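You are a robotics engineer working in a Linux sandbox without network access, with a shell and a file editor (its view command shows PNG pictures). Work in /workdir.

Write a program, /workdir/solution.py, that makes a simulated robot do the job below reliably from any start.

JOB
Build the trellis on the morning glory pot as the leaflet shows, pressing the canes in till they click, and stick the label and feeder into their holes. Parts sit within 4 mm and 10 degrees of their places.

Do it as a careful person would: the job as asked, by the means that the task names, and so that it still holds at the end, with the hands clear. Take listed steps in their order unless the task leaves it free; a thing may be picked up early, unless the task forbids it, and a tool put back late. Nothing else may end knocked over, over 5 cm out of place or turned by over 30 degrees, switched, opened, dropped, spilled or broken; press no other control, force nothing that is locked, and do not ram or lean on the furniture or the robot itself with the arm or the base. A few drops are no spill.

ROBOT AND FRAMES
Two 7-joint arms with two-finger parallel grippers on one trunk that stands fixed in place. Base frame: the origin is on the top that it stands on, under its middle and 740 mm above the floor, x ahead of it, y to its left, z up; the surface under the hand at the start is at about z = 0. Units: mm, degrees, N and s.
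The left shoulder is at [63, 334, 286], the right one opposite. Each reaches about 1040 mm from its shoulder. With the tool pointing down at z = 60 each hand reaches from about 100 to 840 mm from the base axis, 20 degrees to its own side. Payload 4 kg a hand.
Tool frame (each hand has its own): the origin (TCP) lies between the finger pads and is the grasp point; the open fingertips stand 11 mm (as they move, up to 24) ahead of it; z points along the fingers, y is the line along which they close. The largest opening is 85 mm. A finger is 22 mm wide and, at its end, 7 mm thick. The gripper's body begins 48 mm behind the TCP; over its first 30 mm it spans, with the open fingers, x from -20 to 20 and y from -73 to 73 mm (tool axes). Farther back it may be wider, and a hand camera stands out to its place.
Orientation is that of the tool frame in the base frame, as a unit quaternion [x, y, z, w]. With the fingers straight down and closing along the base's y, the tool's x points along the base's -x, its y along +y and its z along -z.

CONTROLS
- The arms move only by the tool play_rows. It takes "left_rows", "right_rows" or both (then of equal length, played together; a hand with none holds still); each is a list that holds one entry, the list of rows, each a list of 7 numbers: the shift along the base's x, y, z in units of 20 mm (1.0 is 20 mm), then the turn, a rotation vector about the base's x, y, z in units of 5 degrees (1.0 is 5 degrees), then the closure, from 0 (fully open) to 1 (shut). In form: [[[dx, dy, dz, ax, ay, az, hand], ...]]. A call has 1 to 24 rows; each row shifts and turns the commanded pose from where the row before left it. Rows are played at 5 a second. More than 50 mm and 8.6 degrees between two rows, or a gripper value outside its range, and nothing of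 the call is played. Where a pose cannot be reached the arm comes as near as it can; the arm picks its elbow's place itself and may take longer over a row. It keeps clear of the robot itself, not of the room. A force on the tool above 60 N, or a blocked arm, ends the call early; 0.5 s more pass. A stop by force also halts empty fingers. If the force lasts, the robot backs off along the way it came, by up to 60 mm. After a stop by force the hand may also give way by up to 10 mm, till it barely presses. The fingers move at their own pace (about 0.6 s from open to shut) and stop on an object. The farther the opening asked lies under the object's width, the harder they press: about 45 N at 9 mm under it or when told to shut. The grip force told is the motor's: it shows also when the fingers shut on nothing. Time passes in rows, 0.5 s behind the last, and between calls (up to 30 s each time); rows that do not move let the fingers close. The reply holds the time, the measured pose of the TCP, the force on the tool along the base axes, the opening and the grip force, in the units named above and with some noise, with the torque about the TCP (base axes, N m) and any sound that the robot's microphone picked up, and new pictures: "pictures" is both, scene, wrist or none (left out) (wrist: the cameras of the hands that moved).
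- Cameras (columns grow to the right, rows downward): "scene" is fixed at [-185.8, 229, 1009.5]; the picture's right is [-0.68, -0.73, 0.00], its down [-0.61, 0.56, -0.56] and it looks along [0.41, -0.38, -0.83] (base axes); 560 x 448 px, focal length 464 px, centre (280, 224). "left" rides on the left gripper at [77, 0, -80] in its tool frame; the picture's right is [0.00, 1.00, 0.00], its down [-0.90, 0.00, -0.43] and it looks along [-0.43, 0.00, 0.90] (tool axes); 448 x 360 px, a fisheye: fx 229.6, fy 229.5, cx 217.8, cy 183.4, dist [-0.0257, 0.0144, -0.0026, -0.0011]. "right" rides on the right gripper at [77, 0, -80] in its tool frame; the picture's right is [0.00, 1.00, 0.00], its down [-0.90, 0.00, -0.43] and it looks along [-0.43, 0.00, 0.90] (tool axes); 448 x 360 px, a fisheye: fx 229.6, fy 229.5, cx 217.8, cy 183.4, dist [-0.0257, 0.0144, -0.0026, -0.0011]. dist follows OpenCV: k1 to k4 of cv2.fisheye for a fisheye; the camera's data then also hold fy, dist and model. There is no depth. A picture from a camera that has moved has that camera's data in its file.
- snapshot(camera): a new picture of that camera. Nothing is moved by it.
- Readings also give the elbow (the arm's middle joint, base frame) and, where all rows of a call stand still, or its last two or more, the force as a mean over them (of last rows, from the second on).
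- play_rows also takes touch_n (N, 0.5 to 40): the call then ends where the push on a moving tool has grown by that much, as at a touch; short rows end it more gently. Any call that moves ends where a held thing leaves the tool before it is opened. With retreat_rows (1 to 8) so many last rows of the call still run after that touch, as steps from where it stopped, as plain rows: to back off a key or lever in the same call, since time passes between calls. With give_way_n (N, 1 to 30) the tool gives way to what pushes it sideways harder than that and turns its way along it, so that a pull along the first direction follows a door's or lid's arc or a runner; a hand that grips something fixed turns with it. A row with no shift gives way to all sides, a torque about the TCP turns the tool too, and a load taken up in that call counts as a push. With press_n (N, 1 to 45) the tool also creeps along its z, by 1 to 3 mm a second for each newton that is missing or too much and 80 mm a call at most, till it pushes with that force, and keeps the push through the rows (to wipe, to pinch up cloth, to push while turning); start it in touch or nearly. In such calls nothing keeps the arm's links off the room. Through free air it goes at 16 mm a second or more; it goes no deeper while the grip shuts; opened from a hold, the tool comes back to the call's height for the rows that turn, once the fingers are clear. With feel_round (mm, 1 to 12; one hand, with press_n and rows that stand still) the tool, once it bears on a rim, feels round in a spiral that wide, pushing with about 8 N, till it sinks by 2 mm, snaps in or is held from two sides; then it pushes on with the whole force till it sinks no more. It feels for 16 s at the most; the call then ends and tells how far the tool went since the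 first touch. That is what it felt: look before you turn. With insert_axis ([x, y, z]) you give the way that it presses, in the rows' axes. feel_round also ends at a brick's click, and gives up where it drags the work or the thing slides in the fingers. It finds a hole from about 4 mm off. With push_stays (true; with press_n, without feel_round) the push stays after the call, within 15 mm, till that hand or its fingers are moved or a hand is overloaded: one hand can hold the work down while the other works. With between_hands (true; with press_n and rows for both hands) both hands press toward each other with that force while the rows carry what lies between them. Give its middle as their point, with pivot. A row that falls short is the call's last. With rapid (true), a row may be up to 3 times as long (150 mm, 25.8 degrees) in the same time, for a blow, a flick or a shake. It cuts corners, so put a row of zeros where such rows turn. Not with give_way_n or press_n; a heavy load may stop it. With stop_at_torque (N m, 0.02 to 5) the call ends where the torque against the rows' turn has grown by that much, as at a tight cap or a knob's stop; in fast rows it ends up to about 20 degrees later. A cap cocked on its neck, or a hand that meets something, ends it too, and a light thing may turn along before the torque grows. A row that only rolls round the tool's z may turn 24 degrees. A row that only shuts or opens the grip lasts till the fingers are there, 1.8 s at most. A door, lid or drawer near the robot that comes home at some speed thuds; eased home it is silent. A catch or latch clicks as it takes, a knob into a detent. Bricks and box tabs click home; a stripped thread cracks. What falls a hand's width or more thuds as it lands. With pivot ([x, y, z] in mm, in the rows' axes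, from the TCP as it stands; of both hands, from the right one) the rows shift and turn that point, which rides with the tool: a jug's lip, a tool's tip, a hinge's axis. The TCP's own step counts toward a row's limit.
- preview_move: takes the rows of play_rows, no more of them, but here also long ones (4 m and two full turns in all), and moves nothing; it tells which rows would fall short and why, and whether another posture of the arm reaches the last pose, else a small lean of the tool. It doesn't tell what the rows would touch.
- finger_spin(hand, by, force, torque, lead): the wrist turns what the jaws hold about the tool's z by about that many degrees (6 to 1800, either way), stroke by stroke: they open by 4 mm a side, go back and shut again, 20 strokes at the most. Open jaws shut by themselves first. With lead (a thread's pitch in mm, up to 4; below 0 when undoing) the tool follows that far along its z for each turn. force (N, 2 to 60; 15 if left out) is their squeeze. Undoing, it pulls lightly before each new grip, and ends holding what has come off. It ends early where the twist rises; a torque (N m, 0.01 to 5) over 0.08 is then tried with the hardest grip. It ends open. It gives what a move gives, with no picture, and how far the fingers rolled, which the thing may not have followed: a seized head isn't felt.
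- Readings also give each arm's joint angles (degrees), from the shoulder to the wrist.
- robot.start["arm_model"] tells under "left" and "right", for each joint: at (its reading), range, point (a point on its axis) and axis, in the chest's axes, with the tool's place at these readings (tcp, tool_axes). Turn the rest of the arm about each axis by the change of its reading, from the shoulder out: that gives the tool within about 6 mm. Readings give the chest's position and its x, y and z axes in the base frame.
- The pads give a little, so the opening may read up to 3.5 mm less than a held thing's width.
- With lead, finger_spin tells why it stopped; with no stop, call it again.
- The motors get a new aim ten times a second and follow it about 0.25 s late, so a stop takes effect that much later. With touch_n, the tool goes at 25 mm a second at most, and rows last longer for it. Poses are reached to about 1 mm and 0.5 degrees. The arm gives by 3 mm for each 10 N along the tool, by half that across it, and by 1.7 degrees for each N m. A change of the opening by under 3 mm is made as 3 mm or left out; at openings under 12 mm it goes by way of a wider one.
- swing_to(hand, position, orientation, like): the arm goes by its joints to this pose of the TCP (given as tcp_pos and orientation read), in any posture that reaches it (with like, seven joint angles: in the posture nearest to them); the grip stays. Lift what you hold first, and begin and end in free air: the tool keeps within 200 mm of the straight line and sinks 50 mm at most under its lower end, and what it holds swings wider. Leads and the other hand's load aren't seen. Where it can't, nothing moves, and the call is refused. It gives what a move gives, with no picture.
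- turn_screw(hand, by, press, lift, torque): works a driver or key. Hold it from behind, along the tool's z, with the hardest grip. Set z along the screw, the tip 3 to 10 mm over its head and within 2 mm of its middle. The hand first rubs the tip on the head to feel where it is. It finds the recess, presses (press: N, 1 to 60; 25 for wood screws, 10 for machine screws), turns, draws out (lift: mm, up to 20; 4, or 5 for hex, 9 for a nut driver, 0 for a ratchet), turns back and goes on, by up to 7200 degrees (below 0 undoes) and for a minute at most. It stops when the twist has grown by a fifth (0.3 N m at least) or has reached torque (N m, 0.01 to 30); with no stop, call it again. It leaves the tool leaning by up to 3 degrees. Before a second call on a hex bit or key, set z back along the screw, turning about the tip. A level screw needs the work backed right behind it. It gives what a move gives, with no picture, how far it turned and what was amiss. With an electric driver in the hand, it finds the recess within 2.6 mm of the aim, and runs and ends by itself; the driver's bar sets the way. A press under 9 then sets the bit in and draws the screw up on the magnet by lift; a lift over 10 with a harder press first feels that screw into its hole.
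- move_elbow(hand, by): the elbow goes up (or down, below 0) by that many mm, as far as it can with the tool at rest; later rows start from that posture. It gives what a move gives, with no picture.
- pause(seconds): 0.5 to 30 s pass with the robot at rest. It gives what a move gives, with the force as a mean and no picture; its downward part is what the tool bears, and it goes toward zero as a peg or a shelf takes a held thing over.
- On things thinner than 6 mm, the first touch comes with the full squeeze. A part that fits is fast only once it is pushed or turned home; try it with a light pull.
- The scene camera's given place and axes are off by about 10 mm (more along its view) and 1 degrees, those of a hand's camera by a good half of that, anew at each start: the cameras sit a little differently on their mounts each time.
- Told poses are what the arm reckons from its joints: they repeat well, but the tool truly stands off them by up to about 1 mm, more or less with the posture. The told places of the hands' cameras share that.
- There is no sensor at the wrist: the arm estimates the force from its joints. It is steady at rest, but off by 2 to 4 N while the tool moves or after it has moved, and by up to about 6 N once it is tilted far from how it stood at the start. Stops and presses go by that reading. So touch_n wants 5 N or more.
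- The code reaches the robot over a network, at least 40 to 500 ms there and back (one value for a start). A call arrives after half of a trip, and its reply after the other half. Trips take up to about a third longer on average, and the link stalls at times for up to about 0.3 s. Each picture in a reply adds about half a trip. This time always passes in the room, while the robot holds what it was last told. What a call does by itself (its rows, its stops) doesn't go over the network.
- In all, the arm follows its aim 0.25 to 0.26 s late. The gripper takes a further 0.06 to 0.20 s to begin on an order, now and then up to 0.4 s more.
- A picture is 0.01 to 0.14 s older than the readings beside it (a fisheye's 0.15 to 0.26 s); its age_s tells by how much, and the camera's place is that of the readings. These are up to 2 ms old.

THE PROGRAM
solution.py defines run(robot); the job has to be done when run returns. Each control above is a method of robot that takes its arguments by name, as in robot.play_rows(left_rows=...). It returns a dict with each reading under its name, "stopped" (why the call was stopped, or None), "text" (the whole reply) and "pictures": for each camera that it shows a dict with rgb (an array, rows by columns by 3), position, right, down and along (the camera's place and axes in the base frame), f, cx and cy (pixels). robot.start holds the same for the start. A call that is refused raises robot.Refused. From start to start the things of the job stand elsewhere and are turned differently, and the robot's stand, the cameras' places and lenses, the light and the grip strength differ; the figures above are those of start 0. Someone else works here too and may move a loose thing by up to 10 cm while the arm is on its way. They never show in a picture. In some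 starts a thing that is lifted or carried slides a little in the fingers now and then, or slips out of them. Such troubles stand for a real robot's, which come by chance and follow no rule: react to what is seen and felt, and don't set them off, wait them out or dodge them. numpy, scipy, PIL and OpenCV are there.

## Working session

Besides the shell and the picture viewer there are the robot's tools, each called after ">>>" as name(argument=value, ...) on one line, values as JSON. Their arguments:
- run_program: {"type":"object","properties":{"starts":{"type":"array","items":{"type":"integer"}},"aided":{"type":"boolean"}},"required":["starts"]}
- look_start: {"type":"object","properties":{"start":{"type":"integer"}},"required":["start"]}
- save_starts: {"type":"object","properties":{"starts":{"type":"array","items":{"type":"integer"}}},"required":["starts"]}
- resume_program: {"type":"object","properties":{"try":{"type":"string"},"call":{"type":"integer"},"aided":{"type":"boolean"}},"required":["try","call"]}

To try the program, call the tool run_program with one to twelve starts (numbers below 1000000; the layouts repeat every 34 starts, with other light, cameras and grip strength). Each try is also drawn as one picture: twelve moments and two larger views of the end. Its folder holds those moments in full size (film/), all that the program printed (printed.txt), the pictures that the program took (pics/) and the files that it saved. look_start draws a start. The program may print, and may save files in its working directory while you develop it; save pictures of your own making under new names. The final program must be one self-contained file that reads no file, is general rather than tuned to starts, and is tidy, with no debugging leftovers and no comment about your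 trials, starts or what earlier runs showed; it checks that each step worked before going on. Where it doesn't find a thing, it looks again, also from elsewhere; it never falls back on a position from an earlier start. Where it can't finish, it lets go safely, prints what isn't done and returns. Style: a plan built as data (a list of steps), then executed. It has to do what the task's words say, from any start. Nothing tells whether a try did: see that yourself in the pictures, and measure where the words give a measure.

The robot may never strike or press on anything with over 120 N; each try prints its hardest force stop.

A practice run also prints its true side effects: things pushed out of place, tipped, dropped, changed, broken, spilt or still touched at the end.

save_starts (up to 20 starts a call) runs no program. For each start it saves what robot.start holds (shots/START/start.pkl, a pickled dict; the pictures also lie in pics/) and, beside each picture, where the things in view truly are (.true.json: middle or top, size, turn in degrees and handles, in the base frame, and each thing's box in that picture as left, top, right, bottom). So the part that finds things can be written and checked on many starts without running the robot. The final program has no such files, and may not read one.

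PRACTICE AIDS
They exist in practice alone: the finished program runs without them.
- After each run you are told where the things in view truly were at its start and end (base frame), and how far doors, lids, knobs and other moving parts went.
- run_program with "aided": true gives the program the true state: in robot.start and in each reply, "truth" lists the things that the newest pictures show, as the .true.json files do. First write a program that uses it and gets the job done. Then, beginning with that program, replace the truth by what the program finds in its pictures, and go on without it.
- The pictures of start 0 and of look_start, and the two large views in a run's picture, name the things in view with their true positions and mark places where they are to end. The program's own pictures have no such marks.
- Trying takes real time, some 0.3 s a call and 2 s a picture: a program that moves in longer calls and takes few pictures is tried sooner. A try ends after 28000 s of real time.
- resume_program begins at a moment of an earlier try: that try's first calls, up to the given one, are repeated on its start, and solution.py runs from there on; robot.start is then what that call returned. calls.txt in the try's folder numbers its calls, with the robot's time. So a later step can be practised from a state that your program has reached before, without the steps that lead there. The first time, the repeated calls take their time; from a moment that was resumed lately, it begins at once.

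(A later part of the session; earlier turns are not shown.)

```bash
cd /workdir && cat src/g_job.py
```

```text
# ---------------------------------------------------------------- how each part is handled

GATE, HOVER, LIFT, NEAR = 50.0, 18.0, 120.0, 50.0   # heights above the mouth (two) and above the grasp (two)
WIGGLES, ATTEMPTS = (0, 1.2, 2.0, 2.8), 6


@dataclass(frozen=True)
class Handling:
    grasps: list        # (cost, tool pose in the part's frame)
    opening: float      # of the fingers before they grip
    thickness: float    # between the fingers
    turns: list         # (cost, angle) by which the fitted part may be turned
    depth: float        # how far it travels from first meeting its place
    push: float = 0.0   # force that takes it home
    clicks: bool = False
    catch: float = 0.0  # height over its place at which a hoop's eyes have the least room

    @property
    def release(self):
        return self.thickness + 12


def pinch(contact, reach, tilt=0.0):
    """The tool pose that grips at contact, reach mm ahead of the TCP, along its z and closing along its y."""
    return contact @ turn(Y, tilt) @ shift(z=-reach)


DOWN = turn(Y, 180)
LABEL_GRASPS = ([(0.3 * abs(tilt), pinch(shift(z=LABEL_LENGTH - 10) @ turn(Z, yaw) @ DOWN, 14, tilt))
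                 for yaw in (90, 270) for tilt in range(-45, 46, 15)])
FEEDER_GRASPS = [(0.3 * abs(tilt), pinch(shift(z=FEEDER_LENGTH - 16) @ turn(Z, yaw) @ DOWN, 15 if abs(tilt) > 60 else 10, tilt))
                 for yaw in range(0, 360, 30) for tilt in (0, 25, -25, 50, -50, 90, -90)]
CANE_GRASPS = [(0.4 * abs(tilt) + 0.6 * abs(roll), pinch(shift(z=196) @ turn(Z, roll) @ turn(Y, -90) @ turn(Z, flip), 18, tilt))
               for flip in (0, 180) for tilt in (0, 20, -20) for roll in (0, 20, -20)]
HOOP_GRASPS = [(abs(tilt), pinch(frame(corner(a + off, 6)) @ turn(Z, a + off + flip) @ DOWN, 24.5 if tilt else 20, tilt))
               for a in CORNERS for off in (38, 45, 52) for flip in (90, 270) for tilt in (0, 25, -25)]
QUARTERS = [(0, a) for a in range(0, 360, 90)]

HANDLING = {
    "label": Handling(LABEL_GRASPS, 24, 3, [(0, 0), (30, 180)], 30, push=12),
    "feeder": Handling(FEEDER_GRASPS, 44, 22, [(0, a) for a in range(0, 360, 15)], 30, push=12),
    "cane": Handling(CANE_GRASPS, 28, 10, [(0, a) for a in range(0, 360, 15)], RIM_TOP - SOCKET_FLOOR, 40, clicks=True),
    "yellow": Handling(HOOP_GRASPS, 24, 6, QUARTERS, CANE_LENGTH - CANE_COLLAR, catch=CANE_SHOULDER - CANE_COLLAR),
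    "red": Handling(HOOP_GRASPS, 24, 6, QUARTERS, CANE_LENGTH - CANE_SHOULDER, catch=CANE_LENGTH - CANE_SHOULDER),
}

# Ways in which a part may have slid between the pads, in the tool frame; the likeliest first.
SLIDES = [shift(x, 0, 15 + z) @ turn(Y, tilt) @ shift(z=-15)
          for x, z in ((0, 0), (10, 0), (-10, 0), (0, 8)) for tilt in (0, 4, -4, 9, -9, 16, -16, 25, -25)]


def picking(kind, pose, grasp):
    return [raised(pose @ grasp, LIFT), pose @ grasp]


def fitting(kind, seat, grasp):
    """The tool's poses: over the seat, with the part home, and drawn back."""
    home, depth = seat @ grasp, HANDLING[kind].depth
    return [raised(home, depth + GATE), home, home @ shift(z=-(depth + 70 if kind in HOOPS else 70))]


def fitting_options(kind, seat, grasp):
    return [(cost, fitting(kind, seat @ turn(Z, angle), grasp)) for cost, angle in HANDLING[kind].turns]


# ---------------------------------------------------------------- the job

class Builder:
    """Carries out the steps of the plan."""

    def __init__(self, robot):
        self.cell, self.last_seen = Cell(robot), {}

    def survey(self):
        """Finds the tall things, calibrates both cameras, then finds the parts."""
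        cell, ahead = self.cell, np.array([400.0, 0, 0])
        views = list(cell.first_views)
        for name in ("pot", "leaflet"):
            if name not in cell.things and not cell.spot(name, views):
                cell.search(name, ahead)
        cell.floor = ABOVE_SMALL_PARTS
        for hand in reversed(cell.by_distance(cell.things["pot"][:3, 3])):
            if not hand.camera.calibrated:
                views += cell.calibrate(hand)
        cell.measure_table(cell.first_views)
        cell.spot("leaflet", cell.first_views)
        for kind in HANDLING:
            if not cell.spot(kind, cell.first_views) and not cell.spot(kind, views[2:]):
                cell.search(kind, cell.things["pot"][:3, 3])
            self.last_seen[kind] = middle(kind, cell.things[kind])
        del cell.things["cane"]
        cell.things["holder"], cell.floor = cell.things["label"], ABOVE_FLAT_PARTS

    def install(self, name, seat):
        """Fetches a part, unless a hand has it, fits it to its seat on the pot and checks the result."""
        hand = next((hand for hand in self.cell.hands if hand.load == name), None) or self.fetch(name, seat)
        place = self.present(hand, seat)
        (self.thread if name in HOOPS else self.press_home)(hand, place)
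        self.let_go(hand, hand.planned[-1])
        self.check_seated(self.cell.other(hand), name, place)

    # ------------------------------------------------ fetching

    def sight(self, name):
        """Finds the loose part and returns a close picture of it, taken from its side."""
        cell, kind = self.cell, kind_of(name)
        for _ in range(3):
            target = self.last_seen[kind]
            face = cell.things[name][:3, 0] if kind == "label" and name in cell.things else None
            for hand in cell.by_distance(target):
                try:
                    cell.park(cell.other(hand))
                    view = cell.look_at(hand, target, (270, 320, 380) if kind in HOOPS + ("cane",) else (200, 250, 320),
                                        (55, 45, 68, 80), [target + 10 * Z], seen=name,
                                        dislike=lambda way: 0 if face is None else 80 * (1 - abs(way @ face)))
                except Trouble:
                    continue
                if cell.spot(name, [view], fallen=True):
                    self.last_seen[kind] = middle(kind, cell.things[name])
                    return view
                break
            cell.things.pop(name, None)
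            cell.search(name, target, fallen=True)
            self.last_seen[kind] = middle(kind, cell.things[name])
        raise Trouble(f"the {name} can't be seen from close by")

    def best_grasp(self, hand, name, seat):
        """The cost of the grasp that serves this hand best both to pick the part and to fit it, and that grasp."""
        cell, kind = self.cell, kind_of(name)
        handling, picks, best = HANDLING[kind], {}, (np.inf, None)
        options = [(cost, picking(kind, cell.things[name], grasp)) for cost, grasp in handling.grasps]
        for cost, which, _ in cell.work_space(hand, handling.opening, name).rank(options, hand.joints):
            picks.setdefault(which, cost)
        space = cell.work_space(hand, handling.release, name, True)
        for which, cost in list(picks.items())[:24]:
            grasp = handling.grasps[which][1]
            fits = cost < best[0] and space.rank(fitting_options(kind, cell.things["pot"] @ seat, grasp), hand.joints, 2)
            if fits and cost + fits[0][0] < best[0]:
                best = cost + fits[0][0], grasp
        return best

    def reach_over(self, name, seat):
        """Brings the better placed hand over the part; returns it and its grasp."""
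        cell, kind = self.cell, kind_of(name)
        opening = HANDLING[kind].opening
        choices = [(*self.best_grasp(hand, name, seat), hand) for hand in cell.hands]
        for _, grasp, hand in sorted(choices, key=lambda choice: choice[0]):
            if grasp is not None:
                with suppress(NoWay):
                    cell.park(cell.other(hand))
                    hand.open_to(opening)
                    way = [(0, picking(kind, cell.things[name], grasp))]
                    cell.travel(hand, cell.work_space(hand, opening, name).rank(way, hand.joints))
                    return hand, grasp
        raise Trouble(f"no hand can both pick and fit the {name}")

    def fetch(self, name, seat):
        cell, kind = self.cell, kind_of(name)
        side_view, pose = self.sight(name), cell.things[name]
        hand, grasp = self.reach_over(name, seat)
        if hand.feel_to(raised(pose @ grasp, NEAR)) > 3:
            raise Trouble(f"something is in the way to the {name}")
        part = refine([side_view, cell.look(hand)], kind, pose, 5, 3 if kind == "cane" else 0.3)
        if part.support < 0.5 or (apart(part.pose, pose) > (12, 8)).any():
            raise Trouble(f"the {name} is not as it was seen")
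        hand.line(raised(part.pose @ grasp, NEAR - 15), 10)
        short = hand.feel_to(part.pose @ grasp)
        if short > 4:
            raise Trouble(f"the fingers don't get round the {name}")
        hand.open_to(0)
        hand.load, hand.grasp = name, inverse(part.pose) @ hand.pose
        self.check_grip(hand)
        hand.line(raised(hand.aim, 40), 8)
        hand.line(raised(hand.aim, LIFT - 40))
        self.check_grip(hand)
        return hand

    @staticmethod
    def holds(hand):
        thickness = HANDLING[kind_of(hand.load)].thickness
        return max(thickness - 3.5, 1.2) < hand.width < thickness + 4

    def check_grip(self, hand):
        if not self.holds(hand):
            raise Trouble(f"the {hand.load} is not between the fingers")

    # ------------------------------------------------ fitting

    def present(self, hand, seat):
        """Holds the part over its seat, measures both with the other hand, and returns the seat's pose."""
        cell, kind = self.cell, kind_of(hand.load)
        handling, watcher = HANDLING[kind], cell.other(hand)
        cell.park(watcher)
        options = fitting_options(kind, cell.things["pot"] @ seat, hand.grasp)
        which = cell.travel(hand, cell.work_space(hand, handling.release, hand.load, True).rank(options, hand.joints, 2))
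        self.check_grip(hand)
        seat = seat @ turn(Z, handling.turns[which][1])
        hand.planned = options[which][1][1:]
        if hand.feel_to(raised(hand.planned[0], handling.depth + HOVER)) > 3:
            raise Trouble(f"the {hand.load} touches too early")
        foot = (hand.pose @ inverse(hand.grasp))[:3, 3]
        watcher.open_to(FULL_OPENING)
        if kind in HOOPS:
            views = cell.look_round(watcher, foot - 15 * Z, 2, 55, (230, 270, 320, 380), (40, 30, 55, 20))
        else:
            views = cell.look_round(watcher, foot + 10 * Z, 2, 65, (170, 210, 260, 320), (35, 25, 50), [foot + 3 * Z, foot + 40 * Z])
        self.check_grip(hand)
        if hand.pose[2, 2] < -0.7:
            views.append(cell.look(hand))
        place = self.measure(hand, views) @ seat
        if (apart(place @ hand.grasp, hand.planned[0]) > (20, 6)).any():
            raise Trouble(f"the {hand.load} or the pot has shifted")
        return place

    def measure(self, hand, views):
        """Finds how the part really sits in the hand; returns the pot's pose as these views show it."""
        cell, kind = self.cell, kind_of(hand.load)
        base, = fit(views, [Guess("pot", cell.things["pot"], (15, 15, 1, 0, 0, 8))], stray=1.5)
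        if base.support < 0.5 and kind not in HOOPS:
            if not cell.spot("pot", views):
                cell.search("pot", cell.things["pot"][:3, 3])
            raise Trouble("the pot has moved")
        cell.set_pot(base.pose)
        best = None
        for slide in SLIDES:
            guesses = [Guess("tips", cell.things["pot"], (4, 4, 2, 0, 0, 2)) if kind in HOOPS else replace(base),
                       Guess(kind, hand.pose @ slide @ inverse(hand.grasp), (8, 8, 8, 5, 5, 4 if kind in HOOPS + ("label",) else 0))]
            fit(views, guesses, 6, stray=1.0)
            if best is None or guesses[1].votes > best[1].votes:
                best = guesses
            if best[1].support > 0.75:
                break
        note("measure", best)
        if min(guess.support for guess in best) < 0.45:
            raise Trouble(f"the {hand.load} can't be made out in the hand")
        hand.grasp = inverse(best[1].pose) @ hand.pose
        return best[0].pose

    def press_home(self, hand, place):
        """Lowers a stake or cane into its hole and presses it home."""
        handling, home, clicks = HANDLING[kind_of(hand.load)], place @ hand.grasp, hand.clicks
        hand.line(raised(home, handling.depth + HOVER - 4), 6)
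        hand.steer(raised(home, handling.depth + 4), 3)
        hand.rest()
        unloaded = hand.force[2]
        if hand.feel_to(raised(hand.aim, -handling.depth - 7)) > 9:
            raise Trouble(f"the {hand.load} doesn't go in")
        for _ in range(16):
            if hand.force[2] - unloaded > handling.push or hand.clicks > clicks:
                break
            hand.line(raised(hand.aim, -2), 1)
        if handling.clicks and hand.clicks == clicks:
            raise Trouble(f"the {hand.load} doesn't click")
        hand.line(raised(hand.aim, hand.pose[2, 3] - hand.aim[2, 3]))

    def thread(self, hand, place):
        """Works a hoop's eyes past the edges that they can catch on and slides it down."""
        kind, home = hand.load, place @ hand.grasp
        catch = HANDLING[kind].catch
        hand.line(raised(home, HANDLING[kind].depth + HOVER - 4), 6)
        hand.steer(raised(home, catch + 2), 8)
        note("steered", (hand, raised(home, catch + 2)))
        hand.line(raised(hand.aim, -7), 1.5)
        for width in WIGGLES:
            hand.line(hand.aim) if not width else self.wiggle(hand, width)
            hoop, = fit([self.cell.look(h) for h in self.cell.hands],
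                        [Guess(kind, hand.pose @ inverse(hand.grasp), (3, 3, 5, 3, 3, 2))], 4, stray=1.0)
            eyes = carry(inverse(place) @ hoop.pose, [corner(a, 0) for a in CORNERS])
            note("eyes", (hoop, eyes[:, 2] - catch, width))
            if hoop.support > 0.45 and eyes[:, 2].max() < catch - 2:
                break
        else:
            raise Trouble(f"the {kind} hoop hangs on a cane")
        hand.grasp = inverse(hoop.pose) @ hand.pose
        if hand.feel_to(raised(hand.aim, 1 - eyes[:, 2].min())) > 5:
            raise Trouble(f"the {kind} hoop jams")

    @staticmethod
    def wiggle(hand, width):
        """Circles and twists the held hoop a little, and comes back to where it was."""
        phase = np.linspace(0, 2 * np.pi, 24, endpoint=False)[::-1]
        size = width * np.sqrt(np.sin(phase / 2))
        offsets = np.zeros((25, 6))
        offsets[1:, [0, 1, 5]] = (size * [np.cos(3 * phase), np.sin(3 * phase), 0.4 * np.sin(2 * phase)]).T
        hand.play(np.diff(offsets, axis=0))

    def let_go(self, hand, away):
        name = hand.load
        self.cell.things[name] = hand.pose @ inverse(hand.grasp)
        hand.open_to(HANDLING[kind_of(name)].release)
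        hand.load, hand.planned, hand.free_height = None, [], 0.0
        hand.line(hand.aim @ shift(z=-np.linalg.norm(away[:3, 3] - hand.aim[:3, 3])), 15)

    def check_seated(self, watcher, name, place):
        """Looks, if need be from several sides, whether the part stands in its place."""
        cell, kind = self.cell, kind_of(name)
        views = [cell.look(watcher)]
        for _ in range(3):
            part, = fit(views[-1:], [Guess(kind, place, (1, 1, 8, 3, 3, 2), 0 if kind in HOOPS else RIM_TOP + 2)], 4)
            note("seated", [part])
            if part.support > 0.5 and (apart(part.pose, place) < (4, 8)).all():
                cell.seats[name] = inverse(cell.things["pot"]) @ place
                return cell.set_pot(cell.things["pot"])
            cell.park(cell.other(watcher))
            views += cell.look_round(watcher, middle(kind, place), 1, 50, (260, 320, 380), (35, 50, 25), earlier=views)
        raise Trouble(f"the {name} doesn't sit in its place")

    # ------------------------------------------------ ending

    def recover(self):
        """Backs out of whatever went wrong; a hand that has lost its part opens."""
        for hand in self.cell.hands:
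            hand.planned = []
            hand.rest()
            if hand.load and not self.holds(hand):
                self.cell.things.pop(hand.load, None)
                self.last_seen[kind_of(hand.load)] = hand.pose[:3, 3] * [1, 1, 0]
                hand.open_to(HANDLING[kind_of(hand.load)].opening)
                hand.load = None
            if hand.free_height > hand.pose[2, 3] + 3:
                hand.line(raised(hand.aim, hand.free_height - hand.aim[2, 3]), 8)

    def withdraw(self):
        for hand in self.cell.hands:
            self.cell.park(hand)


@dataclass(frozen=True)
class Step:
    title: str
    action: object
    arguments: tuple = ()


PLAN = [
    Step("find the pot and the parts", Builder.survey),
    Step("stick the label into its slot", Builder.install, ("label", frame(LABEL_HOLE) @ shift(z=-HANDLING["label"].depth))),
    Step("stick the feeder into its hole", Builder.install, ("feeder", frame(FEEDER_HOLE) @ shift(z=-HANDLING["feeder"].depth))),
    *(Step(f"press cane {number} into its socket", Builder.install, (f"cane {number}", frame(corner(angle, SOCKET_FLOOR))))
      for number, angle in enumerate((315, 45, 225, 135), 1)),
    Step("slide the yellow hoop down to the collars", Builder.install, ("yellow", shift(z=SOCKET_FLOOR + CANE_COLLAR))),
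    Step("set the red hoop on the tips", Builder.install, ("red", shift(z=SOCKET_FLOOR + CANE_SHOULDER))),
    Step("take the hands clear", Builder.withdraw),
]


def carry_out(builder, step):
    """Tries a step until it has worked; tells whether it has."""
    for _ in range(ATTEMPTS):
        try:
            step.action(builder, *step.arguments)
            return True
        except Trouble as trouble:
            print(f"{step.title}: {trouble}")
            with suppress(Trouble):
                builder.recover()
    return False


def run(robot):
    builder = Builder(robot)
    for number, step in enumerate(PLAN):
        if not carry_out(builder, step):
            print("Not done: " + "; ".join(left.title for left in PLAN[number:]) + ".")
            return
    print("The trellis is built.")
```

```bash
cd /workdir && cat src/b_arm.py src/d_find.py
```

```text
# ---------------------------------------------------------------- arm model and path planning

JOINT_LIMIT = np.array([160, 115, 160, 138, 160, 110, 152.0])
LEAST_ELBOW_BEND = 14
JOINT_WEIGHT = np.array([1, 1, 0.7, 0.8, 0.4, 0.5, 0.25])
SWING_MARGIN = 25


def spin_about(axis, angles):
    """Rotation matrices about one axis, for an array of angles in radians."""
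    k = np.cross(np.eye(3), axis)
    return (np.eye(3) + np.sin(angles)[:, None, None] * k
            + (1 - np.cos(angles))[:, None, None] * (k @ k))


def zyz(matrices):
    """Both sets of z-y-z Euler angles of each rotation matrix."""
    m = matrices
    first = np.stack([np.arctan2(m[:, 1, 2], m[:, 0, 2]), np.arccos(np.clip(m[:, 2, 2], -1, 1)),
                      np.arctan2(m[:, 2, 1], -m[:, 2, 0])], 1)
    return first, first * [1, -1, 1] + [np.pi, 0, np.pi]


def gripper_balls(opening):
    """Balls (x, y, z, radius) that cover the hand, in the tool frame."""
    wide, ahead = opening / 85, 13 * np.sqrt(max(0, 1 - (opening / 85) ** 2))
    pad = opening / 2 + 4
    balls = [(0, 0, z, 45) for z in (-145, -185, -225, -265)]
    balls += [(0, 0, -110, 41), (0, 0, -75, 27), (85, 0, -98, 26), (55, 0, -115, 20)]
    for side in (1, -1):
        balls += [(side * 5.5, s * pad, ahead + z, 6) for s in (1, -1) for z in (5, -6, -17)]
        balls += [(0, side * (pad + 9), ahead - 38, 17),
                  (0, side * (38 + 20 * wide), -47 - 17 * wide, 16),
                  (0, side * (50 + 8 * wide), -66 - 20 * wide, 16)]
    return np.array(balls, float)


class Arm:
    """Kinematics of one arm, worked out for many postures at once."""

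    def __init__(self, model, chest):
        self.points, self.axes = carry(chest, model["point"]), unit(np.array(model["axis"]) @ chest[:3, :3].T)
        tool = Rotation.from_matrix(np.array(model["tool_axes"]).T).as_matrix()
        self.tool = chest @ frame(model["tcp"], tool)
        tools, points, axes = self.chain(-np.array([model["at"]]))
        self.tool, self.points, self.axes = tools[0], points[0], axes[0]
        up, across = self.axes[0] * np.sign(self.axes[0, 2]), self.axes[1]
        self.upright = np.column_stack([np.cross(across, up), across, up])
        self.signs = np.sign((self.axes * np.array([up, across] * 3 + [up])).sum(1))
        self.shoulder = self.points[0] + up * ((self.points[1] - self.points[0]) @ up)
        self.lengths = np.diff(np.vstack([self.points[[1, 3, 5]], self.tool[:3, 3]]) @ up)

    def chain(self, q):
        """Tool poses, joint points and joint axes."""
        axes, origin = np.tile(np.eye(3), (len(q), 1, 1)), np.zeros((len(q), 3))
        points, joint_axes = [], []
        for point, axis, angles in zip(self.points, self.axes, np.radians(q).T):
            points.append(axes @ point + origin)
            joint_axes.append(axes @ axis)
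            axes = axes @ spin_about(axis, angles)
            origin = points[-1] - axes @ point
        tools = np.tile(np.eye(4), (len(q), 1, 1))
        tools[:, :3, :3], tools[:, :3, 3] = axes, origin
        return tools @ self.tool, np.stack(points, 1), np.stack(joint_axes, 1)

    def follow(self, q, goals, rounds=2):
        """Least joint motion toward the goal poses, as the robot makes it; also what is left."""
        for _ in range(rounds + 1):
            tools, points, axes = self.chain(q)
            spin = 0.5 * np.cross(tools[:, :3, :3], goals[:, :3, :3], axis=1).sum(2)
            error = np.hstack([(goals[:, :3, 3] - tools[:, :3, 3]) / 1000, spin])
            jac = np.concatenate([np.cross(axes, tools[:, None, :3, 3] - points) / 1000, axes], 2)
            normal = jac.transpose(0, 2, 1) @ jac + 1e-5 * np.eye(6)
            q = q + np.degrees(jac @ np.linalg.solve(normal, error[..., None]))[..., 0]
        return q, np.linalg.norm(error, axis=1) * 1000

    def postures(self, goals, swivels):
        """Postures that reach the goals: goal number, elbow swivel and joint angles of each."""
        which = np.repeat(np.arange(len(goals)), len(swivels))
        swivel = np.tile(swivels, len(goals))
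        upper, fore, hand = self.lengths
        reach = goals[which, :3, 3] - hand * goals[which, :3, 2] - self.shoulder
        far, ahead = np.linalg.norm(reach, axis=1), unit(reach)
        along = np.clip((far ** 2 + upper ** 2 - fore ** 2) / (2 * far * upper), -1, 0.999)
        side = unit(np.cross(Z, ahead))
        s = np.radians(swivel)[:, None]
        out = np.cos(s) * np.cross(ahead, side) + np.sin(s) * side
        arm_z = along[:, None] * ahead + np.sqrt(1 - along ** 2)[:, None] * out
        arm_y = self.signs[3] * np.cross(out, ahead)
        arm = np.stack([np.cross(arm_y, arm_z), arm_y, arm_z], 2)
        bend = self.signs[3] * np.arccos(np.clip((far ** 2 - upper ** 2 - fore ** 2) / (2 * upper * fore), -1, 1))
        wrist = ((arm @ spin_about(Y, bend)).transpose(0, 2, 1) @ goals[which, :3, :3]
                 @ self.tool[:3, :3].T @ self.upright)
        q = np.vstack([np.column_stack([a, bend, b]) for a in zyz(self.upright.T @ arm) for b in zyz(wrist)])
        q = (np.degrees(q) * self.signs + 180) % 360 - 180
        which, swivel = np.tile(which, 4), np.tile(swivel, 4)
        keep = self.slack(q) > -8
        q, left = self.follow(q[keep], goals[which[keep]], 4)
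        good = (left < 0.5) & (self.slack(q) > 0)
        return which[keep][good], swivel[keep][good], q[good]

    @staticmethod
    def slack(q):
        """How many degrees the postures stay off the joint limits."""
        return np.minimum((JOINT_LIMIT - np.abs(q)).min(1), q[:, 3] - LEAST_ELBOW_BEND)

    def balls(self, q, hand_balls):
        """Centres and radii of balls that cover upper arm (5), elbow and forearm (9) and hand."""
        tools, points, axes = self.chain(q)
        shoulder, elbow, wrist = points[:, 1], points[:, 3], points[:, 5]
        links = ([shoulder + f * (elbow - shoulder) for f in (0.25, 0.4, 0.55, 0.7, 0.85)]
                 + [elbow + s * axes[:, 3] for s in (28, -28)]
                 + [elbow + f * (wrist - elbow) for f in (0.17, 0.33, 0.5, 0.67, 0.83)]
                 + [wrist + s * axes[:, 5] for s in (24, -24)])
        hand = hand_balls[:, :3] @ tools[:, :3, :3].transpose(0, 2, 1) + tools[:, None, :3, 3]
        radii = np.r_[[54] * 5, [50] * 2, [48] * 5, [44] * 2, hand_balls[:, 3]]
        return np.concatenate([np.stack(links, 1), hand], 1), radii


def block(pose, top, half=(0, 0), radius=0):
    """An obstacle that stands on the table: an upright box with rounded corners."""
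    return (pose[0, 3], pose[1, 3], np.radians(heading(pose[:2, 0])), *half, radius, top)


def ball_gap(a, a_radii, b, b_radii):
    squares = (a ** 2).sum(-1)[..., None] + (b ** 2).sum(-1)[..., None, :] - 2 * a @ np.swapaxes(b, -1, -2)
    return (np.sqrt(np.maximum(squares, 0)) - a_radii[:, None] - b_radii).min((-1, -2))


@dataclass
class Space:
    """What one arm has to keep clear of."""
    arm: Arm
    hand_balls: np.ndarray
    blocks: list
    walls: tuple
    floor: float
    other_arm: tuple = None
    room: np.ndarray = None     # points that are better left free

    def gaps(self, centres):
        """Distance of points from the blocks, the walls and the floor."""
        x, y, z = np.moveaxis(centres, -1, 0)
        gap = np.minimum(np.minimum(self.walls[0] - x, y - self.walls[1]), z - self.floor)
        for bx, by, yaw, half_x, half_y, radius, top in self.blocks:
            c, s = np.cos(yaw), np.sin(yaw)
            u = np.maximum(np.abs(c * (x - bx) + s * (y - by)) - half_x, 0)
            v = np.maximum(np.abs(c * (y - by) - s * (x - bx)) - half_y, 0)
            beside, above = np.hypot(u, v) - radius, z - top
            outside = np.hypot(np.maximum(beside, 0), np.maximum(above, 0))
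            gap = np.minimum(gap, outside + np.minimum(np.maximum(beside, above), 0))
        return gap

    def clearance(self, q):
        """Least distance of each posture from anything: (arm links, hand)."""
        centres, radii = self.arm.balls(q, self.hand_balls)
        gaps = self.gaps(centres) - radii
        column = self.arm.shoulder - np.outer([0, 70, 140, 210], Z)
        links = np.minimum(gaps[:, :14].min(1), ball_gap(centres[:, 9:], radii[9:], column, np.full(4, 60)))
        links = np.minimum(links, ball_gap(centres[:, 14:], radii[14:], centres[:, :9], radii[:9]) + 15)
        if self.other_arm is not None:
            links = np.minimum(links, ball_gap(centres, radii, *self.other_arm))
        return links, gaps[:, 14:].min(1)

    def rank(self, options, now, least=0.0):
        """Rates ways of making straight moves through poses. Options are (cost, poses).

        Returns (cost, option number, first posture) of all that work, the best first.
        """
        paths = np.array([poses for _, poses in options])
        swivels = np.arange(-75, 76, 15.0)
        which, swivel, first = self.arm.postures(paths[:, 0], swivels)
        if len(paths) == 1 and np.abs(step_between(self.arm.chain(now[None])[0][0], paths[0, 0])).max() < 3:
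            which, swivel, first = np.r_[which, 0], np.r_[swivel, 0], np.vstack([first, now])
        cost = (np.array([c for c, _ in options])[which] + 0.004 * swivel ** 2
                + 0.08 * np.linalg.norm((first - now) * JOINT_WEIGHT, axis=1))
        stages = [paths[:, 0]]
        for a, b in zip(paths.transpose(1, 0, 2, 3), paths.transpose(1, 0, 2, 3)[1:]):
            count = int(np.linalg.norm(b[:, :3, 3] - a[:, :3, 3], axis=1).max() // 25) + 1
            stages += [a + (b - a) * k / count for k in range(1, count + 1)]
        q, worst = first, np.zeros(len(first))
        for goals in stages:
            if not len(q):
                return []
            moved, left = self.arm.follow(q, goals[which])
            (links, hand), slack = self.clearance(moved), self.arm.slack(moved)
            worst = np.maximum(worst, 0.6 * np.maximum(60 - links, 0) + 1.5 * np.maximum(12 - hand, 0)
                               + 0.8 * np.maximum(18 - slack, 0) + np.maximum(20 - np.abs(moved[:, 5]), 0))
            keep = ((left < 1) & (links > least + 12) & (hand > least) & (slack > 0)
                    & (np.abs(moved - q).max(1) < 15))
            which, cost, worst, first, q = which[keep], cost[keep], worst[keep], first[keep], moved[keep]
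        cost = cost + worst
        if self.room is not None and len(q):
            centres, radii = self.arm.balls(q, self.hand_balls)
            cost += 0.4 * np.maximum(200 - ball_gap(centres, radii, self.room, np.zeros(len(self.room))), 0)
        return [(cost[i], which[i], first[i]) for i in np.argsort(cost)]

    def route(self, start, goals, costs):
        """The best of the goal postures that can be reached, and the postures on the way; or None.

        Between these the joints can turn evenly without anything being touched.
        """
        def gap(q):
            return np.minimum(*self.clearance(q))

        ends = np.vstack([start, goals])
        end_gaps = np.minimum(gap(ends) - 2, SWING_MARGIN)

        def free(q):
            off = np.abs((q[:, None] - ends) * JOINT_WEIGHT).sum(2)
            return gap(q) >= np.minimum((end_gaps + 0.5 * off).min(1), SWING_MARGIN)

        def free_between(a, b):
            q = np.linspace(a, b, int(np.abs((b - a) * JOINT_WEIGHT).sum() / 1.5) + 2)
            return free(q[::8]).all() and free(q).all()

        if free_between(start, goals[0]):
            return 0, [goals[0]]
        random, nodes, q = np.random.default_rng(0), [ends], ends
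        for level in range(1, 9):
            tools = self.arm.chain(q)[0]
            tools[:, :3, 3] += 25 * Z - 15 * tools[:, :3, 2]
            q = self.arm.follow(q, tools)[0]
            nodes += [q] if level in (2, 5, 8) else [q[:1]]
        nodes = np.vstack(nodes)
        share = random.uniform(size=(900, 1))
        nodes = np.vstack([nodes, share * q[0] + (1 - share) * nodes[random.integers(len(nodes), size=900)]
                           + random.normal(size=(900, 7)) * random.uniform(3, 35, (900, 1))])
        keep = (self.arm.slack(nodes) > 0) & free(nodes)
        keep[:len(ends)] = True
        nodes = nodes[keep][:330]
        far = np.linalg.norm((nodes[:, None] - nodes) * JOINT_WEIGHT, axis=2)
        linked = far <= np.sort(far, 1)[:, [min(14, len(far) - 1)]]
        linked[0, :len(ends)] = True
        length = csr_matrix((linked | linked.T) * (0.06 * far + 1))
        checked = set()
        for _ in range(500):
            total, before = dijkstra(length, indices=0, return_predecessors=True)
            path = [1 + np.argmin(total[1:len(ends)] + costs)]
            if not np.isfinite(total[path[0]]):
                break
            while path[-1] != 0:
                path.append(before[path[-1]])
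            for a, b in zip(path, path[1:]):
                if (a, b) not in checked and not free_between(nodes[a], nodes[b]):
                    length[a, b] = length[b, a] = np.inf
                    break
                checked.add((a, b))
            else:
                way = [0]
                while way[-1] != path[0]:
                    ahead = path[:path.index(way[-1])]
                    way.append(next(n for n in ahead if n == ahead[-1] or free_between(nodes[way[-1]], nodes[n])))
                return path[0] - 1, list(nodes[way[1:]])
        return None


# ---------------------------------------------------------------- finding things on the table

MAP_STEP, MAP_REACH = 3.0, 600.0
BLOCK_FLOOR, REST_HEIGHT = 6.0, 16.5
LENGTH = {"cane": CANE_LENGTH, "feeder": FEEDER_LENGTH, "label": LABEL_LENGTH}


def lying(kind, height):
    """A long part on its side: its x points up."""
    return shift(z=height) @ turn(Y, -90) @ shift(z=-LENGTH[kind] / 2)


# For each kind: the ways it can rest, as supplied or fallen, and the turns to try them at.
RESTING = {"pot": ([np.eye(4)], range(0, 360, 3)),
           "leaflet": ([np.eye(4)], np.arange(-45, 45, 1.0)),
           "yellow": ([np.eye(4)], range(0, 90, 2)),
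           "red": ([np.eye(4)], range(0, 90, 2)),
           "cane": ([lying("cane", REST_HEIGHT), lying("cane", 7)], range(0, 360, 2)),
           "feeder": ([shift(z=BLOCK_FLOOR), lying("feeder", FEEDER_RADIUS)], range(0, 360, 8)),
           "label": ([shift(z=BLOCK_FLOOR), lying("label", 1.5)], range(0, 360, 6))}
LEAST_VOTES = {"pot": 110, "leaflet": 26, "yellow": 80, "red": 65, "cane": 62, "feeder": 28, "label": 28}


def middle(kind, pose):
    return carry(pose, LENGTH.get(kind, 0) / 2 * Z)


def at_rest(kind, pose, height_doubt=0.3):
    """A guess for a thing that rests somewhere near that pose."""
    up = np.abs(pose[2, :3]) > 0.7
    in_block = kind in LENGTH and up[2] and pose[2, 3] < 30
    return Guess(kind, pose, (*np.where(up, height_doubt, 15), *np.where(up, 8, 0.5)),
                 37 if in_block else -np.inf)


def sweep(view, kind, resting, count):
    """The places and turns at which the resting thing's outline meets the most edges."""
    offsets = np.arange(-MAP_REACH, MAP_REACH, MAP_STEP)
    ground = np.stack(np.meshgrid(view.pose[0, 3] + offsets, view.pose[1, 3] + offsets, [0.0], indexing="ij"), -1)[:, :, 0]
    maps, pairs, margin = {}, [], 90

    def map_of(channel, level):
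        if (channel, level) not in maps:
            points = ground + level * MAP_STEP * Z
            pixels = view.project(points)
            values, seen = view.sample(channel, pixels), view.shows(points, pixels)
            plain = CHANNELS[channel](*WOOD)
            maps[channel, level] = np.pad(np.where(seen, values - plain, 0), margin).astype(np.int16)
        return maps[channel, level]

    standing = kind in LENGTH and resting[2, 2] > 0.7
    eye = carry(inverse(resting), (-300 * standing, 0, 400))
    for channel, edge in OUTLINES[kind](eye):
        edge = edge[carry(resting, edge[:, 0])[:, 2] > at_rest(kind, resting).hidden_below]
        pairs += [(channel, carry(resting, [point + 2.5 * toward, point - 2.5 * toward]))
                  for point, _, toward in edge[::1 + len(edge) // 60]]
    best, best_yaw = np.full(ground.shape[:2], -1, np.int16), np.zeros(ground.shape[:2])
    for yaw in RESTING[kind][1]:
        score, spin = np.zeros_like(best), turn(Z, yaw)
        for channel, pair in pairs:
            bright, dark = (map_of(channel, k)[margin + i:, margin + j:][:len(best), :len(best)]
                            for i, j, k in np.round(carry(spin, pair) / MAP_STEP).astype(int))
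            score += cv2.min(cv2.max(cv2.subtract(bright, dark), -20), 20)
        best_yaw[score > best], best = yaw, np.maximum(best, score)
    poses = []
    for _ in range(count):
        i, j = np.unravel_index(np.argmax(best), best.shape)
        poses.append(frame(ground[i, j]) @ turn(Z, best_yaw[i, j]) @ resting)
        along = poses[-1][1::-1, 2] * LENGTH.get(kind, 0) / MAP_STEP
        cv2.line(best, *(np.int32((j, i) + s * along).tolist() for s in (1, -1)), -1, 18)
    return poses


def look_alikes(kind, pose):
    """Poses that are easily taken for this one."""
    if kind == "pot":
        return [pose @ turn(Z, a) for a in (0, 90, 180, 270)]
    if kind == "cane":
        return [pose, pose @ shift(z=CANE_LENGTH) @ turn(X, 180)]
    return [pose]


def refine(views, kind, pose, search=8, height_doubt=0.3):
    """The best fit of a thing that rests near that pose."""
    guesses = [fit(views, [at_rest(kind, alike, height_doubt)], search)[0] for alike in look_alikes(kind, pose)]
    return max(guesses, key=lambda guess: guess.votes)


def find(views, kind, fallen=False):
    """The pose of the clearest thing of that kind, or None."""
    guesses = [refine([view], kind, pose, 2, 1 if view.camera.calibrated else 6) for view in views
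               for resting in RESTING[kind][0][:1 + fallen] for pose in sweep(view, kind, resting, 4)]
    clear = [guess for guess in guesses if guess.support > 0.75 and guess.votes >= LEAST_VOTES[kind]]
    return max(clear, key=lambda guess: guess.votes * guess.support ** 2).pose if clear else None


def table_edges(views):
    """The table's far and right edge, as far as bare wood is seen to reach."""
    xs, ys = np.arange(100, 1100, 5.0), np.arange(-1500, 700, 5.0)
    ground = np.stack(np.meshgrid(xs, ys, [0.0], indexing="ij"), -1)[:, :, 0]
    wood = np.zeros(ground.shape[:2], bool)
    for view in views:
        pixels = view.project(ground)
        rgb = cv2.remap(cv2.blur(view.rgb, (3, 3)), pixels.astype(np.float32), None, cv2.INTER_LINEAR) / WOOD
        near = np.linalg.norm(ground - view.pose[:3, 3], axis=2) < 2 * view.pose[2, 3]
        wood |= near & view.shows(ground, pixels) & (rgb[..., 2] < 1.06 * rgb[..., 0]) & (rgb[..., 0] > 0.4)
    _, labels, stats, _ = cv2.connectedComponentsWithStats(cv2.morphologyEx(np.uint8(wood), cv2.MORPH_OPEN, np.ones((5, 5))))
    table = labels == 1 + np.argmax(stats[1:, cv2.CC_STAT_AREA])
    return xs[table.sum(1) > 20].max(), ys[table.sum(0) > 20].min()
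```

```bash
cd /workdir && cat src/c_vision.py
```

```text
# ---------------------------------------------------------------- the parts

SOCKET_RING, RIM_TOP, SOIL_TOP = 94.0, 115.0, 100.5
LABEL_HOLE, FEEDER_HOLE = (-42.0, 20.0, SOIL_TOP), (-24.0, -36.0, SOIL_TOP)
CANE_LENGTH, CANE_RADIUS, CANE_SHOULDER, CANE_COLLAR, TIP_RADIUS = 275.0, 5.0, 255.0, 136.0, 3.0
LABEL_STAKE, LABEL_LENGTH, FEEDER_SPIKE, FEEDER_LENGTH, FEEDER_RADIUS = 54.0, 89.0, 40.0, 112.0, 11.0
HOOPS, HOOP_HEIGHT = ("yellow", "red"), 12.0
CORNERS = (45, 135, 225, 315)
SOCKET_FLOOR = 85.0
CANE_TOP = SOCKET_FLOOR + CANE_LENGTH


def corner(angle, height):
    """Where a socket, a cane or a hoop's eye lies, from the pot's or hoop's middle."""
    return SOCKET_RING * direction(angle, 0) + height * Z


# An outline is a list of (colour channel, samples). A sample is a point on an edge, the edge's
# direction there, and the direction toward the side where the channel is brighter.

def arc(centre, radius, count, bright_side, start=0, end=360):
    out = direction(start + (end - start) * (np.arange(count) + 0.5) / count, np.zeros(count)).T
    return np.stack([centre + radius * out, np.cross(Z, out), bright_side * out], 1)


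def line(a, b, count, bright_side):
    points = a + (b - a) * (np.arange(count)[:, None] + 0.5) / count
    return np.stack([points, np.tile(unit(b - a), (count, 1)), np.tile(bright_side, (count, 1))], 1)


def rectangle(centre, half_x, half_y, bright_side):
    return np.vstack([line(centre + s * u - 0.7 * v, centre + s * u + 0.7 * v, 4, bright_side * s * unit(u))
                      for u, v in ((half_x * X, half_y * Y), (half_y * Y, half_x * X)) for s in (1, -1)])


def rod_sides(low, high, radius, count, eye):
    toward, lean = unit(eye * [1, 1, 0]), min(radius / np.hypot(*eye[:2]), 0.9)
    sides = [s * np.sqrt(1 - lean ** 2) * np.cross(Z, toward) + lean * toward for s in (1, -1)]
    return np.vstack([line(radius * s + low * Z, radius * s + high * Z, count, -s) for s in sides])


def rod_end(height, outward, radius, rounding, eye):
    """The silhouette of a rod's rounded end."""
    centre = (height - outward * rounding) * Z
    sight = unit(eye - centre)
    middle = heading(sight) + (180 if sight[2] * outward > 0 else 0)
    edge = arc(centre, radius - rounding, 7, 1, middle - 25, middle + 25)
    normal = unit(np.cross(edge[:, 1], sight))
    normal *= np.sign(normal @ (outward * Z + 0.5 * direction(middle, 0)))[:, None]
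    return np.stack([edge[:, 0] + rounding * normal, edge[:, 1], -normal], 1)


def pot_outline(_eye):
    blue = [arc(RIM_TOP * Z, 77.5, 40, 1)]
    for a in CORNERS:
        blue += [arc(RIM_TOP * Z, 84.7, 8, -1, a + 15, a + 75), arc(corner(a, RIM_TOP), 5.5, 14, 1),
                 arc(corner(a, RIM_TOP), 10.5, 12, -1, a - 120, a + 120)]
    white = [rectangle(LABEL_HOLE, 2, 6.5, 1), rectangle(LABEL_HOLE, 5.5, 10, -1),
             rectangle(FEEDER_HOLE, 4.2, 4.2, 1), rectangle(FEEDER_HOLE, 7.8, 7.8, -1)]
    return [("blue", np.vstack(blue)), ("white", np.vstack(white))]


def hoop_top():
    edges = []
    for a in CORNERS:
        edges += [arc(HOOP_HEIGHT * Z, r, 8, side, a + 12, a + 78) for r, side in ((91.4, 1), (96.6, -1))]
        edges += [arc(corner(a, HOOP_HEIGHT), 10.4, 6, -1, b - 60, b + 60) for b in (a, a + 180)]
    return np.vstack(edges)


def eye_holes(radius, count):
    return np.vstack([arc(corner(a, HOOP_HEIGHT), radius, count, 1) for a in CORNERS])


def yellow_outline(_eye):
    return [("yellow", np.vstack([hoop_top(), eye_holes(6.4, 12)]))]


def red_outline(eye):
    edges = hoop_top()
    edges[((eye - edges[:, 0]) * edges[:, 2]).sum(1) < 0, 0, 2] = 0
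    holes = eye_holes(3.6, 8)
    return [("red", edges), ("light", holes[np.linalg.norm(holes[:, 0] - eye, axis=1) < 230])]


def cane_top(eye):
    return np.vstack([rod_sides(CANE_SHOULDER - 50, CANE_SHOULDER - 3, CANE_RADIUS, 7, eye),
                      rod_sides(CANE_SHOULDER + 4, CANE_LENGTH - 4, TIP_RADIUS, 6, eye),
                      rod_end(CANE_LENGTH, 1, TIP_RADIUS, 2.9, eye)])


def cane_outline(eye):
    return [("green", np.vstack([rod_end(0, -1, CANE_RADIUS, 1.5, eye), rod_sides(3, 30, CANE_RADIUS, 8, eye),
                                 rod_sides(30, CANE_COLLAR - 10, CANE_RADIUS, 12, eye),
                                 rod_sides(CANE_COLLAR - 3, CANE_COLLAR - 1, 8, 2, eye),
                                 rod_sides(CANE_COLLAR + 6, CANE_SHOULDER - 50, CANE_RADIUS, 8, eye), cane_top(eye)]))]


def tips_outline(eye):
    """The upper ends of the four standing canes, in the pot's frame."""
    feet = [corner(a, SOCKET_FLOOR) for a in CORNERS]
    return [("green", np.vstack([cane_top(eye - foot) + [foot, 0 * Z, 0 * Z] for foot in feet]))]


def feeder_outline(eye):
    body = [rod_sides(FEEDER_SPIKE + 6, FEEDER_LENGTH - 6, FEEDER_RADIUS, 14, eye),
            rod_end(FEEDER_LENGTH, 1, FEEDER_RADIUS, 5, eye), rod_end(FEEDER_SPIKE, -1, FEEDER_RADIUS, 5, eye)]
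    return [("green", np.vstack(body)), ("white", np.vstack([rod_sides(2, 28, 4, 8, eye), rod_end(0, -1, 4, 1, eye)]))]


def box_silhouette(centre, half, eye):
    edges = []
    for k, s, t in itertools.product(range(3), (1, -1), (1, -1)):
        along, u, v = np.roll(np.eye(3), k, 0) * [[1], [s], [t]]
        middle = centre + (u + v) * half
        if ((eye - middle) @ u > 0) != ((eye - middle) @ v > 0):
            reach = 0.9 * along * half
            edges.append(line(middle - reach, middle + reach, int(along @ half / 2) + 1, -unit(u + v)))
    return np.vstack(edges)


def label_outline(eye):
    plate = box_silhouette((LABEL_STAKE + LABEL_LENGTH) / 2 * Z, (1.5, 25, (LABEL_LENGTH - LABEL_STAKE) / 2), eye)
    edges = np.vstack([plate, box_silhouette(LABEL_STAKE / 2 * Z, (1.5, 6, LABEL_STAKE / 2), eye)])
    joint = (np.abs(edges[:, 0, 1]) < 7) & (np.abs(edges[:, 0, 2] - LABEL_STAKE) < 1)
    return [("white", edges[~joint])]


def leaflet_outline(_eye):
    foot, rise = -96 * X, 80 * X + 160 * Z
    sides = [line(foot + s * 210 * Y, foot + s * 210 * Y + rise, 12, -s * Y) for s in (1, -1)]
    return [("paper", np.vstack([line(foot - 210 * Y, foot + 210 * Y, 36, unit(rise))] + sides))]


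OUTLINES = {"pot": pot_outline, "yellow": yellow_outline, "red": red_outline, "tips": tips_outline,
            "cane": cane_outline, "feeder": feeder_outline, "label": label_outline, "leaflet": leaflet_outline}


# ---------------------------------------------------------------- pictures

WOOD = np.float32([170, 135, 95])
CHANNELS = {"blue": lambda r, g, b: b - 0.5 * r,
            "green": lambda r, g, b: 1.5 * (g - 0.6 * r - 0.4 * b),
            "yellow": lambda r, g, b: 0.5 * (r + g) - 0.7 * b,
            "red": lambda r, g, b: 1.5 * (r - 1.26 * g),
            "light": lambda r, g, b: r,
            "paper": lambda r, g, b: 250 * np.clip(b / (r + 1), 0.55, 0.75),
            "white": lambda r, g, b: 2 * np.minimum(np.minimum(r, g), b) - np.maximum(np.maximum(r, g), b)}


class Camera:
    """A hand camera: how it sits on its mount, and its colour balance."""

    def __init__(self):
        self.mount, self.gain, self.calibrated = np.eye(4), np.ones(3, np.float32), False

    def balance(self, rgb):
        """The picture with the table's wood brought to a standard colour."""
        hue, saturation, value = cv2.split(cv2.cvtColor(rgb, cv2.COLOR_RGB2HSV))
        wood = (hue > 9) & (hue < 23) & (saturation > 70) & (saturation < 160) & (value > 60)
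        if wood.mean() > 0.12:
            self.gain = WOOD / np.median(rgb[wood], 0).astype(np.float32)
        return rgb * self.gain


class View:
    """One picture of a fisheye hand camera. Balls (centres, radii) hide what lies behind them."""

    def __init__(self, picture, camera, balls):
        self.lens, self.camera, self.rgb = picture, camera, camera.balance(picture["rgb"])
        axes = np.column_stack([picture["right"], picture["down"], picture["along"]])
        self.told = frame(picture["position"], Rotation.from_matrix(axes).as_matrix())
        self.layers, self.depth = {}, np.zeros(self.rgb.shape[:2], np.float32)
        cv2.circle(self.depth, (int(picture["cx"]), int(picture["cy"])), int(picture["f"]), 1e4, -1)
        self.depth[:5], self.depth[-5:], self.depth[:, :5], self.depth[:, -5:] = 0, 0, 0, 0
        self.depth = self.behind(*balls).depth

    @property
    def pose(self):
        return self.told @ self.camera.mount

    def behind(self, centres, radii):
        """The same view with more of it hidden."""
        local = carry(inverse(self.pose), centres)
        far, cover = np.linalg.norm(local, axis=1), np.full_like(self.depth, 1e4)
        for i, pixel in sorted(enumerate(self.project(centres)), key=lambda item: radii[item[0]] - far[item[0]]):
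            if local[i, 2] > max(0.2 * far[i], radii[i]):
                size = self.lens["f"] * np.arcsin(radii[i] / far[i])
                cv2.circle(cover, pixel.astype(int).tolist(), int(size) + 1, far[i] - radii[i], -1)
        view = copy.copy(self)
        view.depth = np.minimum(self.depth, cover)
        return view

    def project(self, points):
        lens, p = self.lens, carry(inverse(self.pose), points)
        across = np.hypot(p[..., 0], p[..., 1]) + 1e-9
        angle = np.minimum(np.arctan2(across, p[..., 2]), 1.4)
        scale = angle * np.polyval(np.r_[lens["dist"][::-1], 1], angle ** 2) / across
        return p[..., :2] * scale[..., None] * [lens["f"], lens["fy"]] + [lens["cx"], lens["cy"]]

    def shows(self, points, pixels):
        u, v = np.moveaxis(np.clip(pixels, 0, np.array(self.depth.shape[::-1]) - 1).astype(int), -1, 0)
        return np.linalg.norm(points - self.pose[:3, 3], axis=-1) < self.depth[v, u]

    def sample(self, name, pixels):
        if name not in self.layers:
            self.layers[name] = cv2.GaussianBlur(CHANNELS[name](*cv2.split(self.rgb)), (0, 0), 0.6)
        return cv2.remap(self.layers[name], pixels.astype(np.float32), None, cv2.INTER_CUBIC,
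                         borderMode=cv2.BORDER_REPLICATE)


# ---------------------------------------------------------------- fitting outlines to pictures

@dataclass
class Guess:
    """A thing's pose, and how far it may be off along and about its own axes.

    A fit counts the edge samples that agree (votes), and their share in the worst view (support).
    """
    kind: str
    pose: np.ndarray
    doubt: tuple
    hidden_below: float = -np.inf
    support: float = 0.0
    votes: int = 0


def edges_in_view(view, guess):
    """For each channel: the outline's points in the thing's frame, their pixels and normals."""
    found = []
    for channel, edge in OUTLINES[guess.kind](carry(inverse(guess.pose), view.pose[:3, 3])):
        edge = edge[carry(guess.pose, edge[:, 0])[:, 2] > guess.hidden_below]
        pixels, along, toward = (view.project(carry(guess.pose, edge[:, 0] + 0.1 * d))
                                 for d in (0, edge[:, 1], edge[:, 2]))
        normals = unit(along - pixels)[:, ::-1] * [1, -1]
        normals *= np.sign(((toward - pixels) * normals).sum(1))[:, None]
        seen = view.shows(carry(guess.pose, edge[:, 0]), pixels)
        if seen.any():
            found.append((channel, edge[seen, 0], pixels[seen], normals[seen]))
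    return found


def best_shift(view, edges, reach):
    """The shift in the picture that lays an outline on the strongest edges."""
    shifts = np.mgrid[-reach:reach + 1, -reach:reach + 1].reshape(2, -1).T
    score = -0.3 * np.hypot(*shifts.T)
    for channel, _, pixels, normals in edges:
        bright, dark = (view.sample(channel, (pixels + s * normals)[:, None] + shifts) for s in (1, -1))
        score += np.clip(bright - dark, -25, 25).sum(0)
    return shifts[np.argmax(score)]


def find_edges(view, channel, pixels, normals, reach):
    """How far along its normal each edge really lies, and how clear it is (0 to 1)."""
    steps = np.arange(-reach - 1, reach + 1.01, 0.25)
    profile = view.sample(channel, pixels[:, None] + steps[:, None] * normals[:, None])
    rise, steps = profile[:, 6:] - profile[:, :-6], steps[3:-3]
    peak = np.argmax(rise, 1)
    inner = np.clip(peak, 1, len(steps) - 2)
    a, b, c = (rise[np.arange(len(rise)), inner + k] for k in (-1, 0, 1))
    offset = steps[inner] + 0.25 * np.clip(0.5 * (a - c) / np.minimum(a - 2 * b + c, -1e-6), -1, 1)
    return offset, (peak == inner) * np.clip((b - 6) / 12, 0, 1)


def fit(views, guesses, search=8, calibrate=False, stray=0.4):
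    """Moves the guesses, and with calibrate the camera's mount, until outlines and pictures agree.

    Further unknowns: how much thinner each thing looks (pixels) and how far each camera strays (mm).
    """
    doubt = np.r_[np.concatenate([(*g.doubt, 0.15) for g in guesses]), np.full(3 * len(views), stray),
                  np.array([6, 6, 8, 1, 1, 1]) * calibrate]
    prior, total = 1 / np.maximum(doubt, 1e-4) ** 2, np.zeros(len(doubt))
    for stage, reach in enumerate((3, 4, 3, 2, 1.5, 1.5)):
        parts = [(np.zeros((0, len(doubt))), [], [], np.zeros((0, 2)))]
        for (i, view), (j, guess) in itertools.product(enumerate(views), enumerate(guesses)):
            own = 7 * len(guesses) + 3 * i + np.arange(3)
            pose = frame(total[own]) @ guess.pose
            edges = edges_in_view(view, replace(guess, pose=pose))
            start = best_shift(view, edges, search) if stage == 0 else np.zeros(2)
            for channel, points, pixels, normals in edges:
                offset, weight = find_edges(view, channel, pixels + start, normals, reach)
                world = carry(pose, points)
                slope = np.stack([((view.project(world + 0.05 * d) - pixels) * normals).sum(1) * 20
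                                  for d in (X, Y, Z)], 1)
                row = np.zeros((len(points), len(doubt)))
                row[:, own], row[:, 7 * j + 6] = slope, 1
                for place, where, sign in ((slice(7 * j, 7 * j + 6), pose, 1), (slice(-6, None), view.pose, -1)):
                    local = slope @ where[:3, :3]
                    row[:, place] = sign * np.hstack([local, np.radians(np.cross(carry(inverse(where), world), local))])
                parts.append((row, offset + normals @ start - total[7 * j + 6], weight, np.tile((i, j), (len(row), 1))))
        rows, misses, weights, owners = map(np.concatenate, zip(*parts))
        step = np.zeros(len(doubt))
        for scale in (20, 8, 4, 2, 1, 1) if stage == 0 else (1.5, 1, 0.6, 0.5):
            weighted = rows.T * 2 * weights / (1 + ((misses - rows @ step) / scale) ** 2)
            step = np.linalg.solve(weighted @ rows + np.diag(prior), weighted @ misses - prior * total)
        total += step
        for j, guess in enumerate(guesses):
            guess.pose = guess.pose @ nudge(step[7 * j:7 * j + 6])
        if calibrate:
            views[0].camera.mount = views[0].camera.mount @ nudge(step[-6:])
    agree = (weights > 0.3) & (np.abs(misses - rows @ step) < 1.1)
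    for j, guess in enumerate(guesses):
        by_view = [agree[(owners == (i, j)).all(1)] for i in range(len(views))]
        guess.support = min(seen.sum() / max(len(seen), 15) for seen in by_view) * (abs(total[7 * j + 6]) < 0.9)
        guess.votes = sum(seen.sum() for seen in by_view)
    return guesses
```

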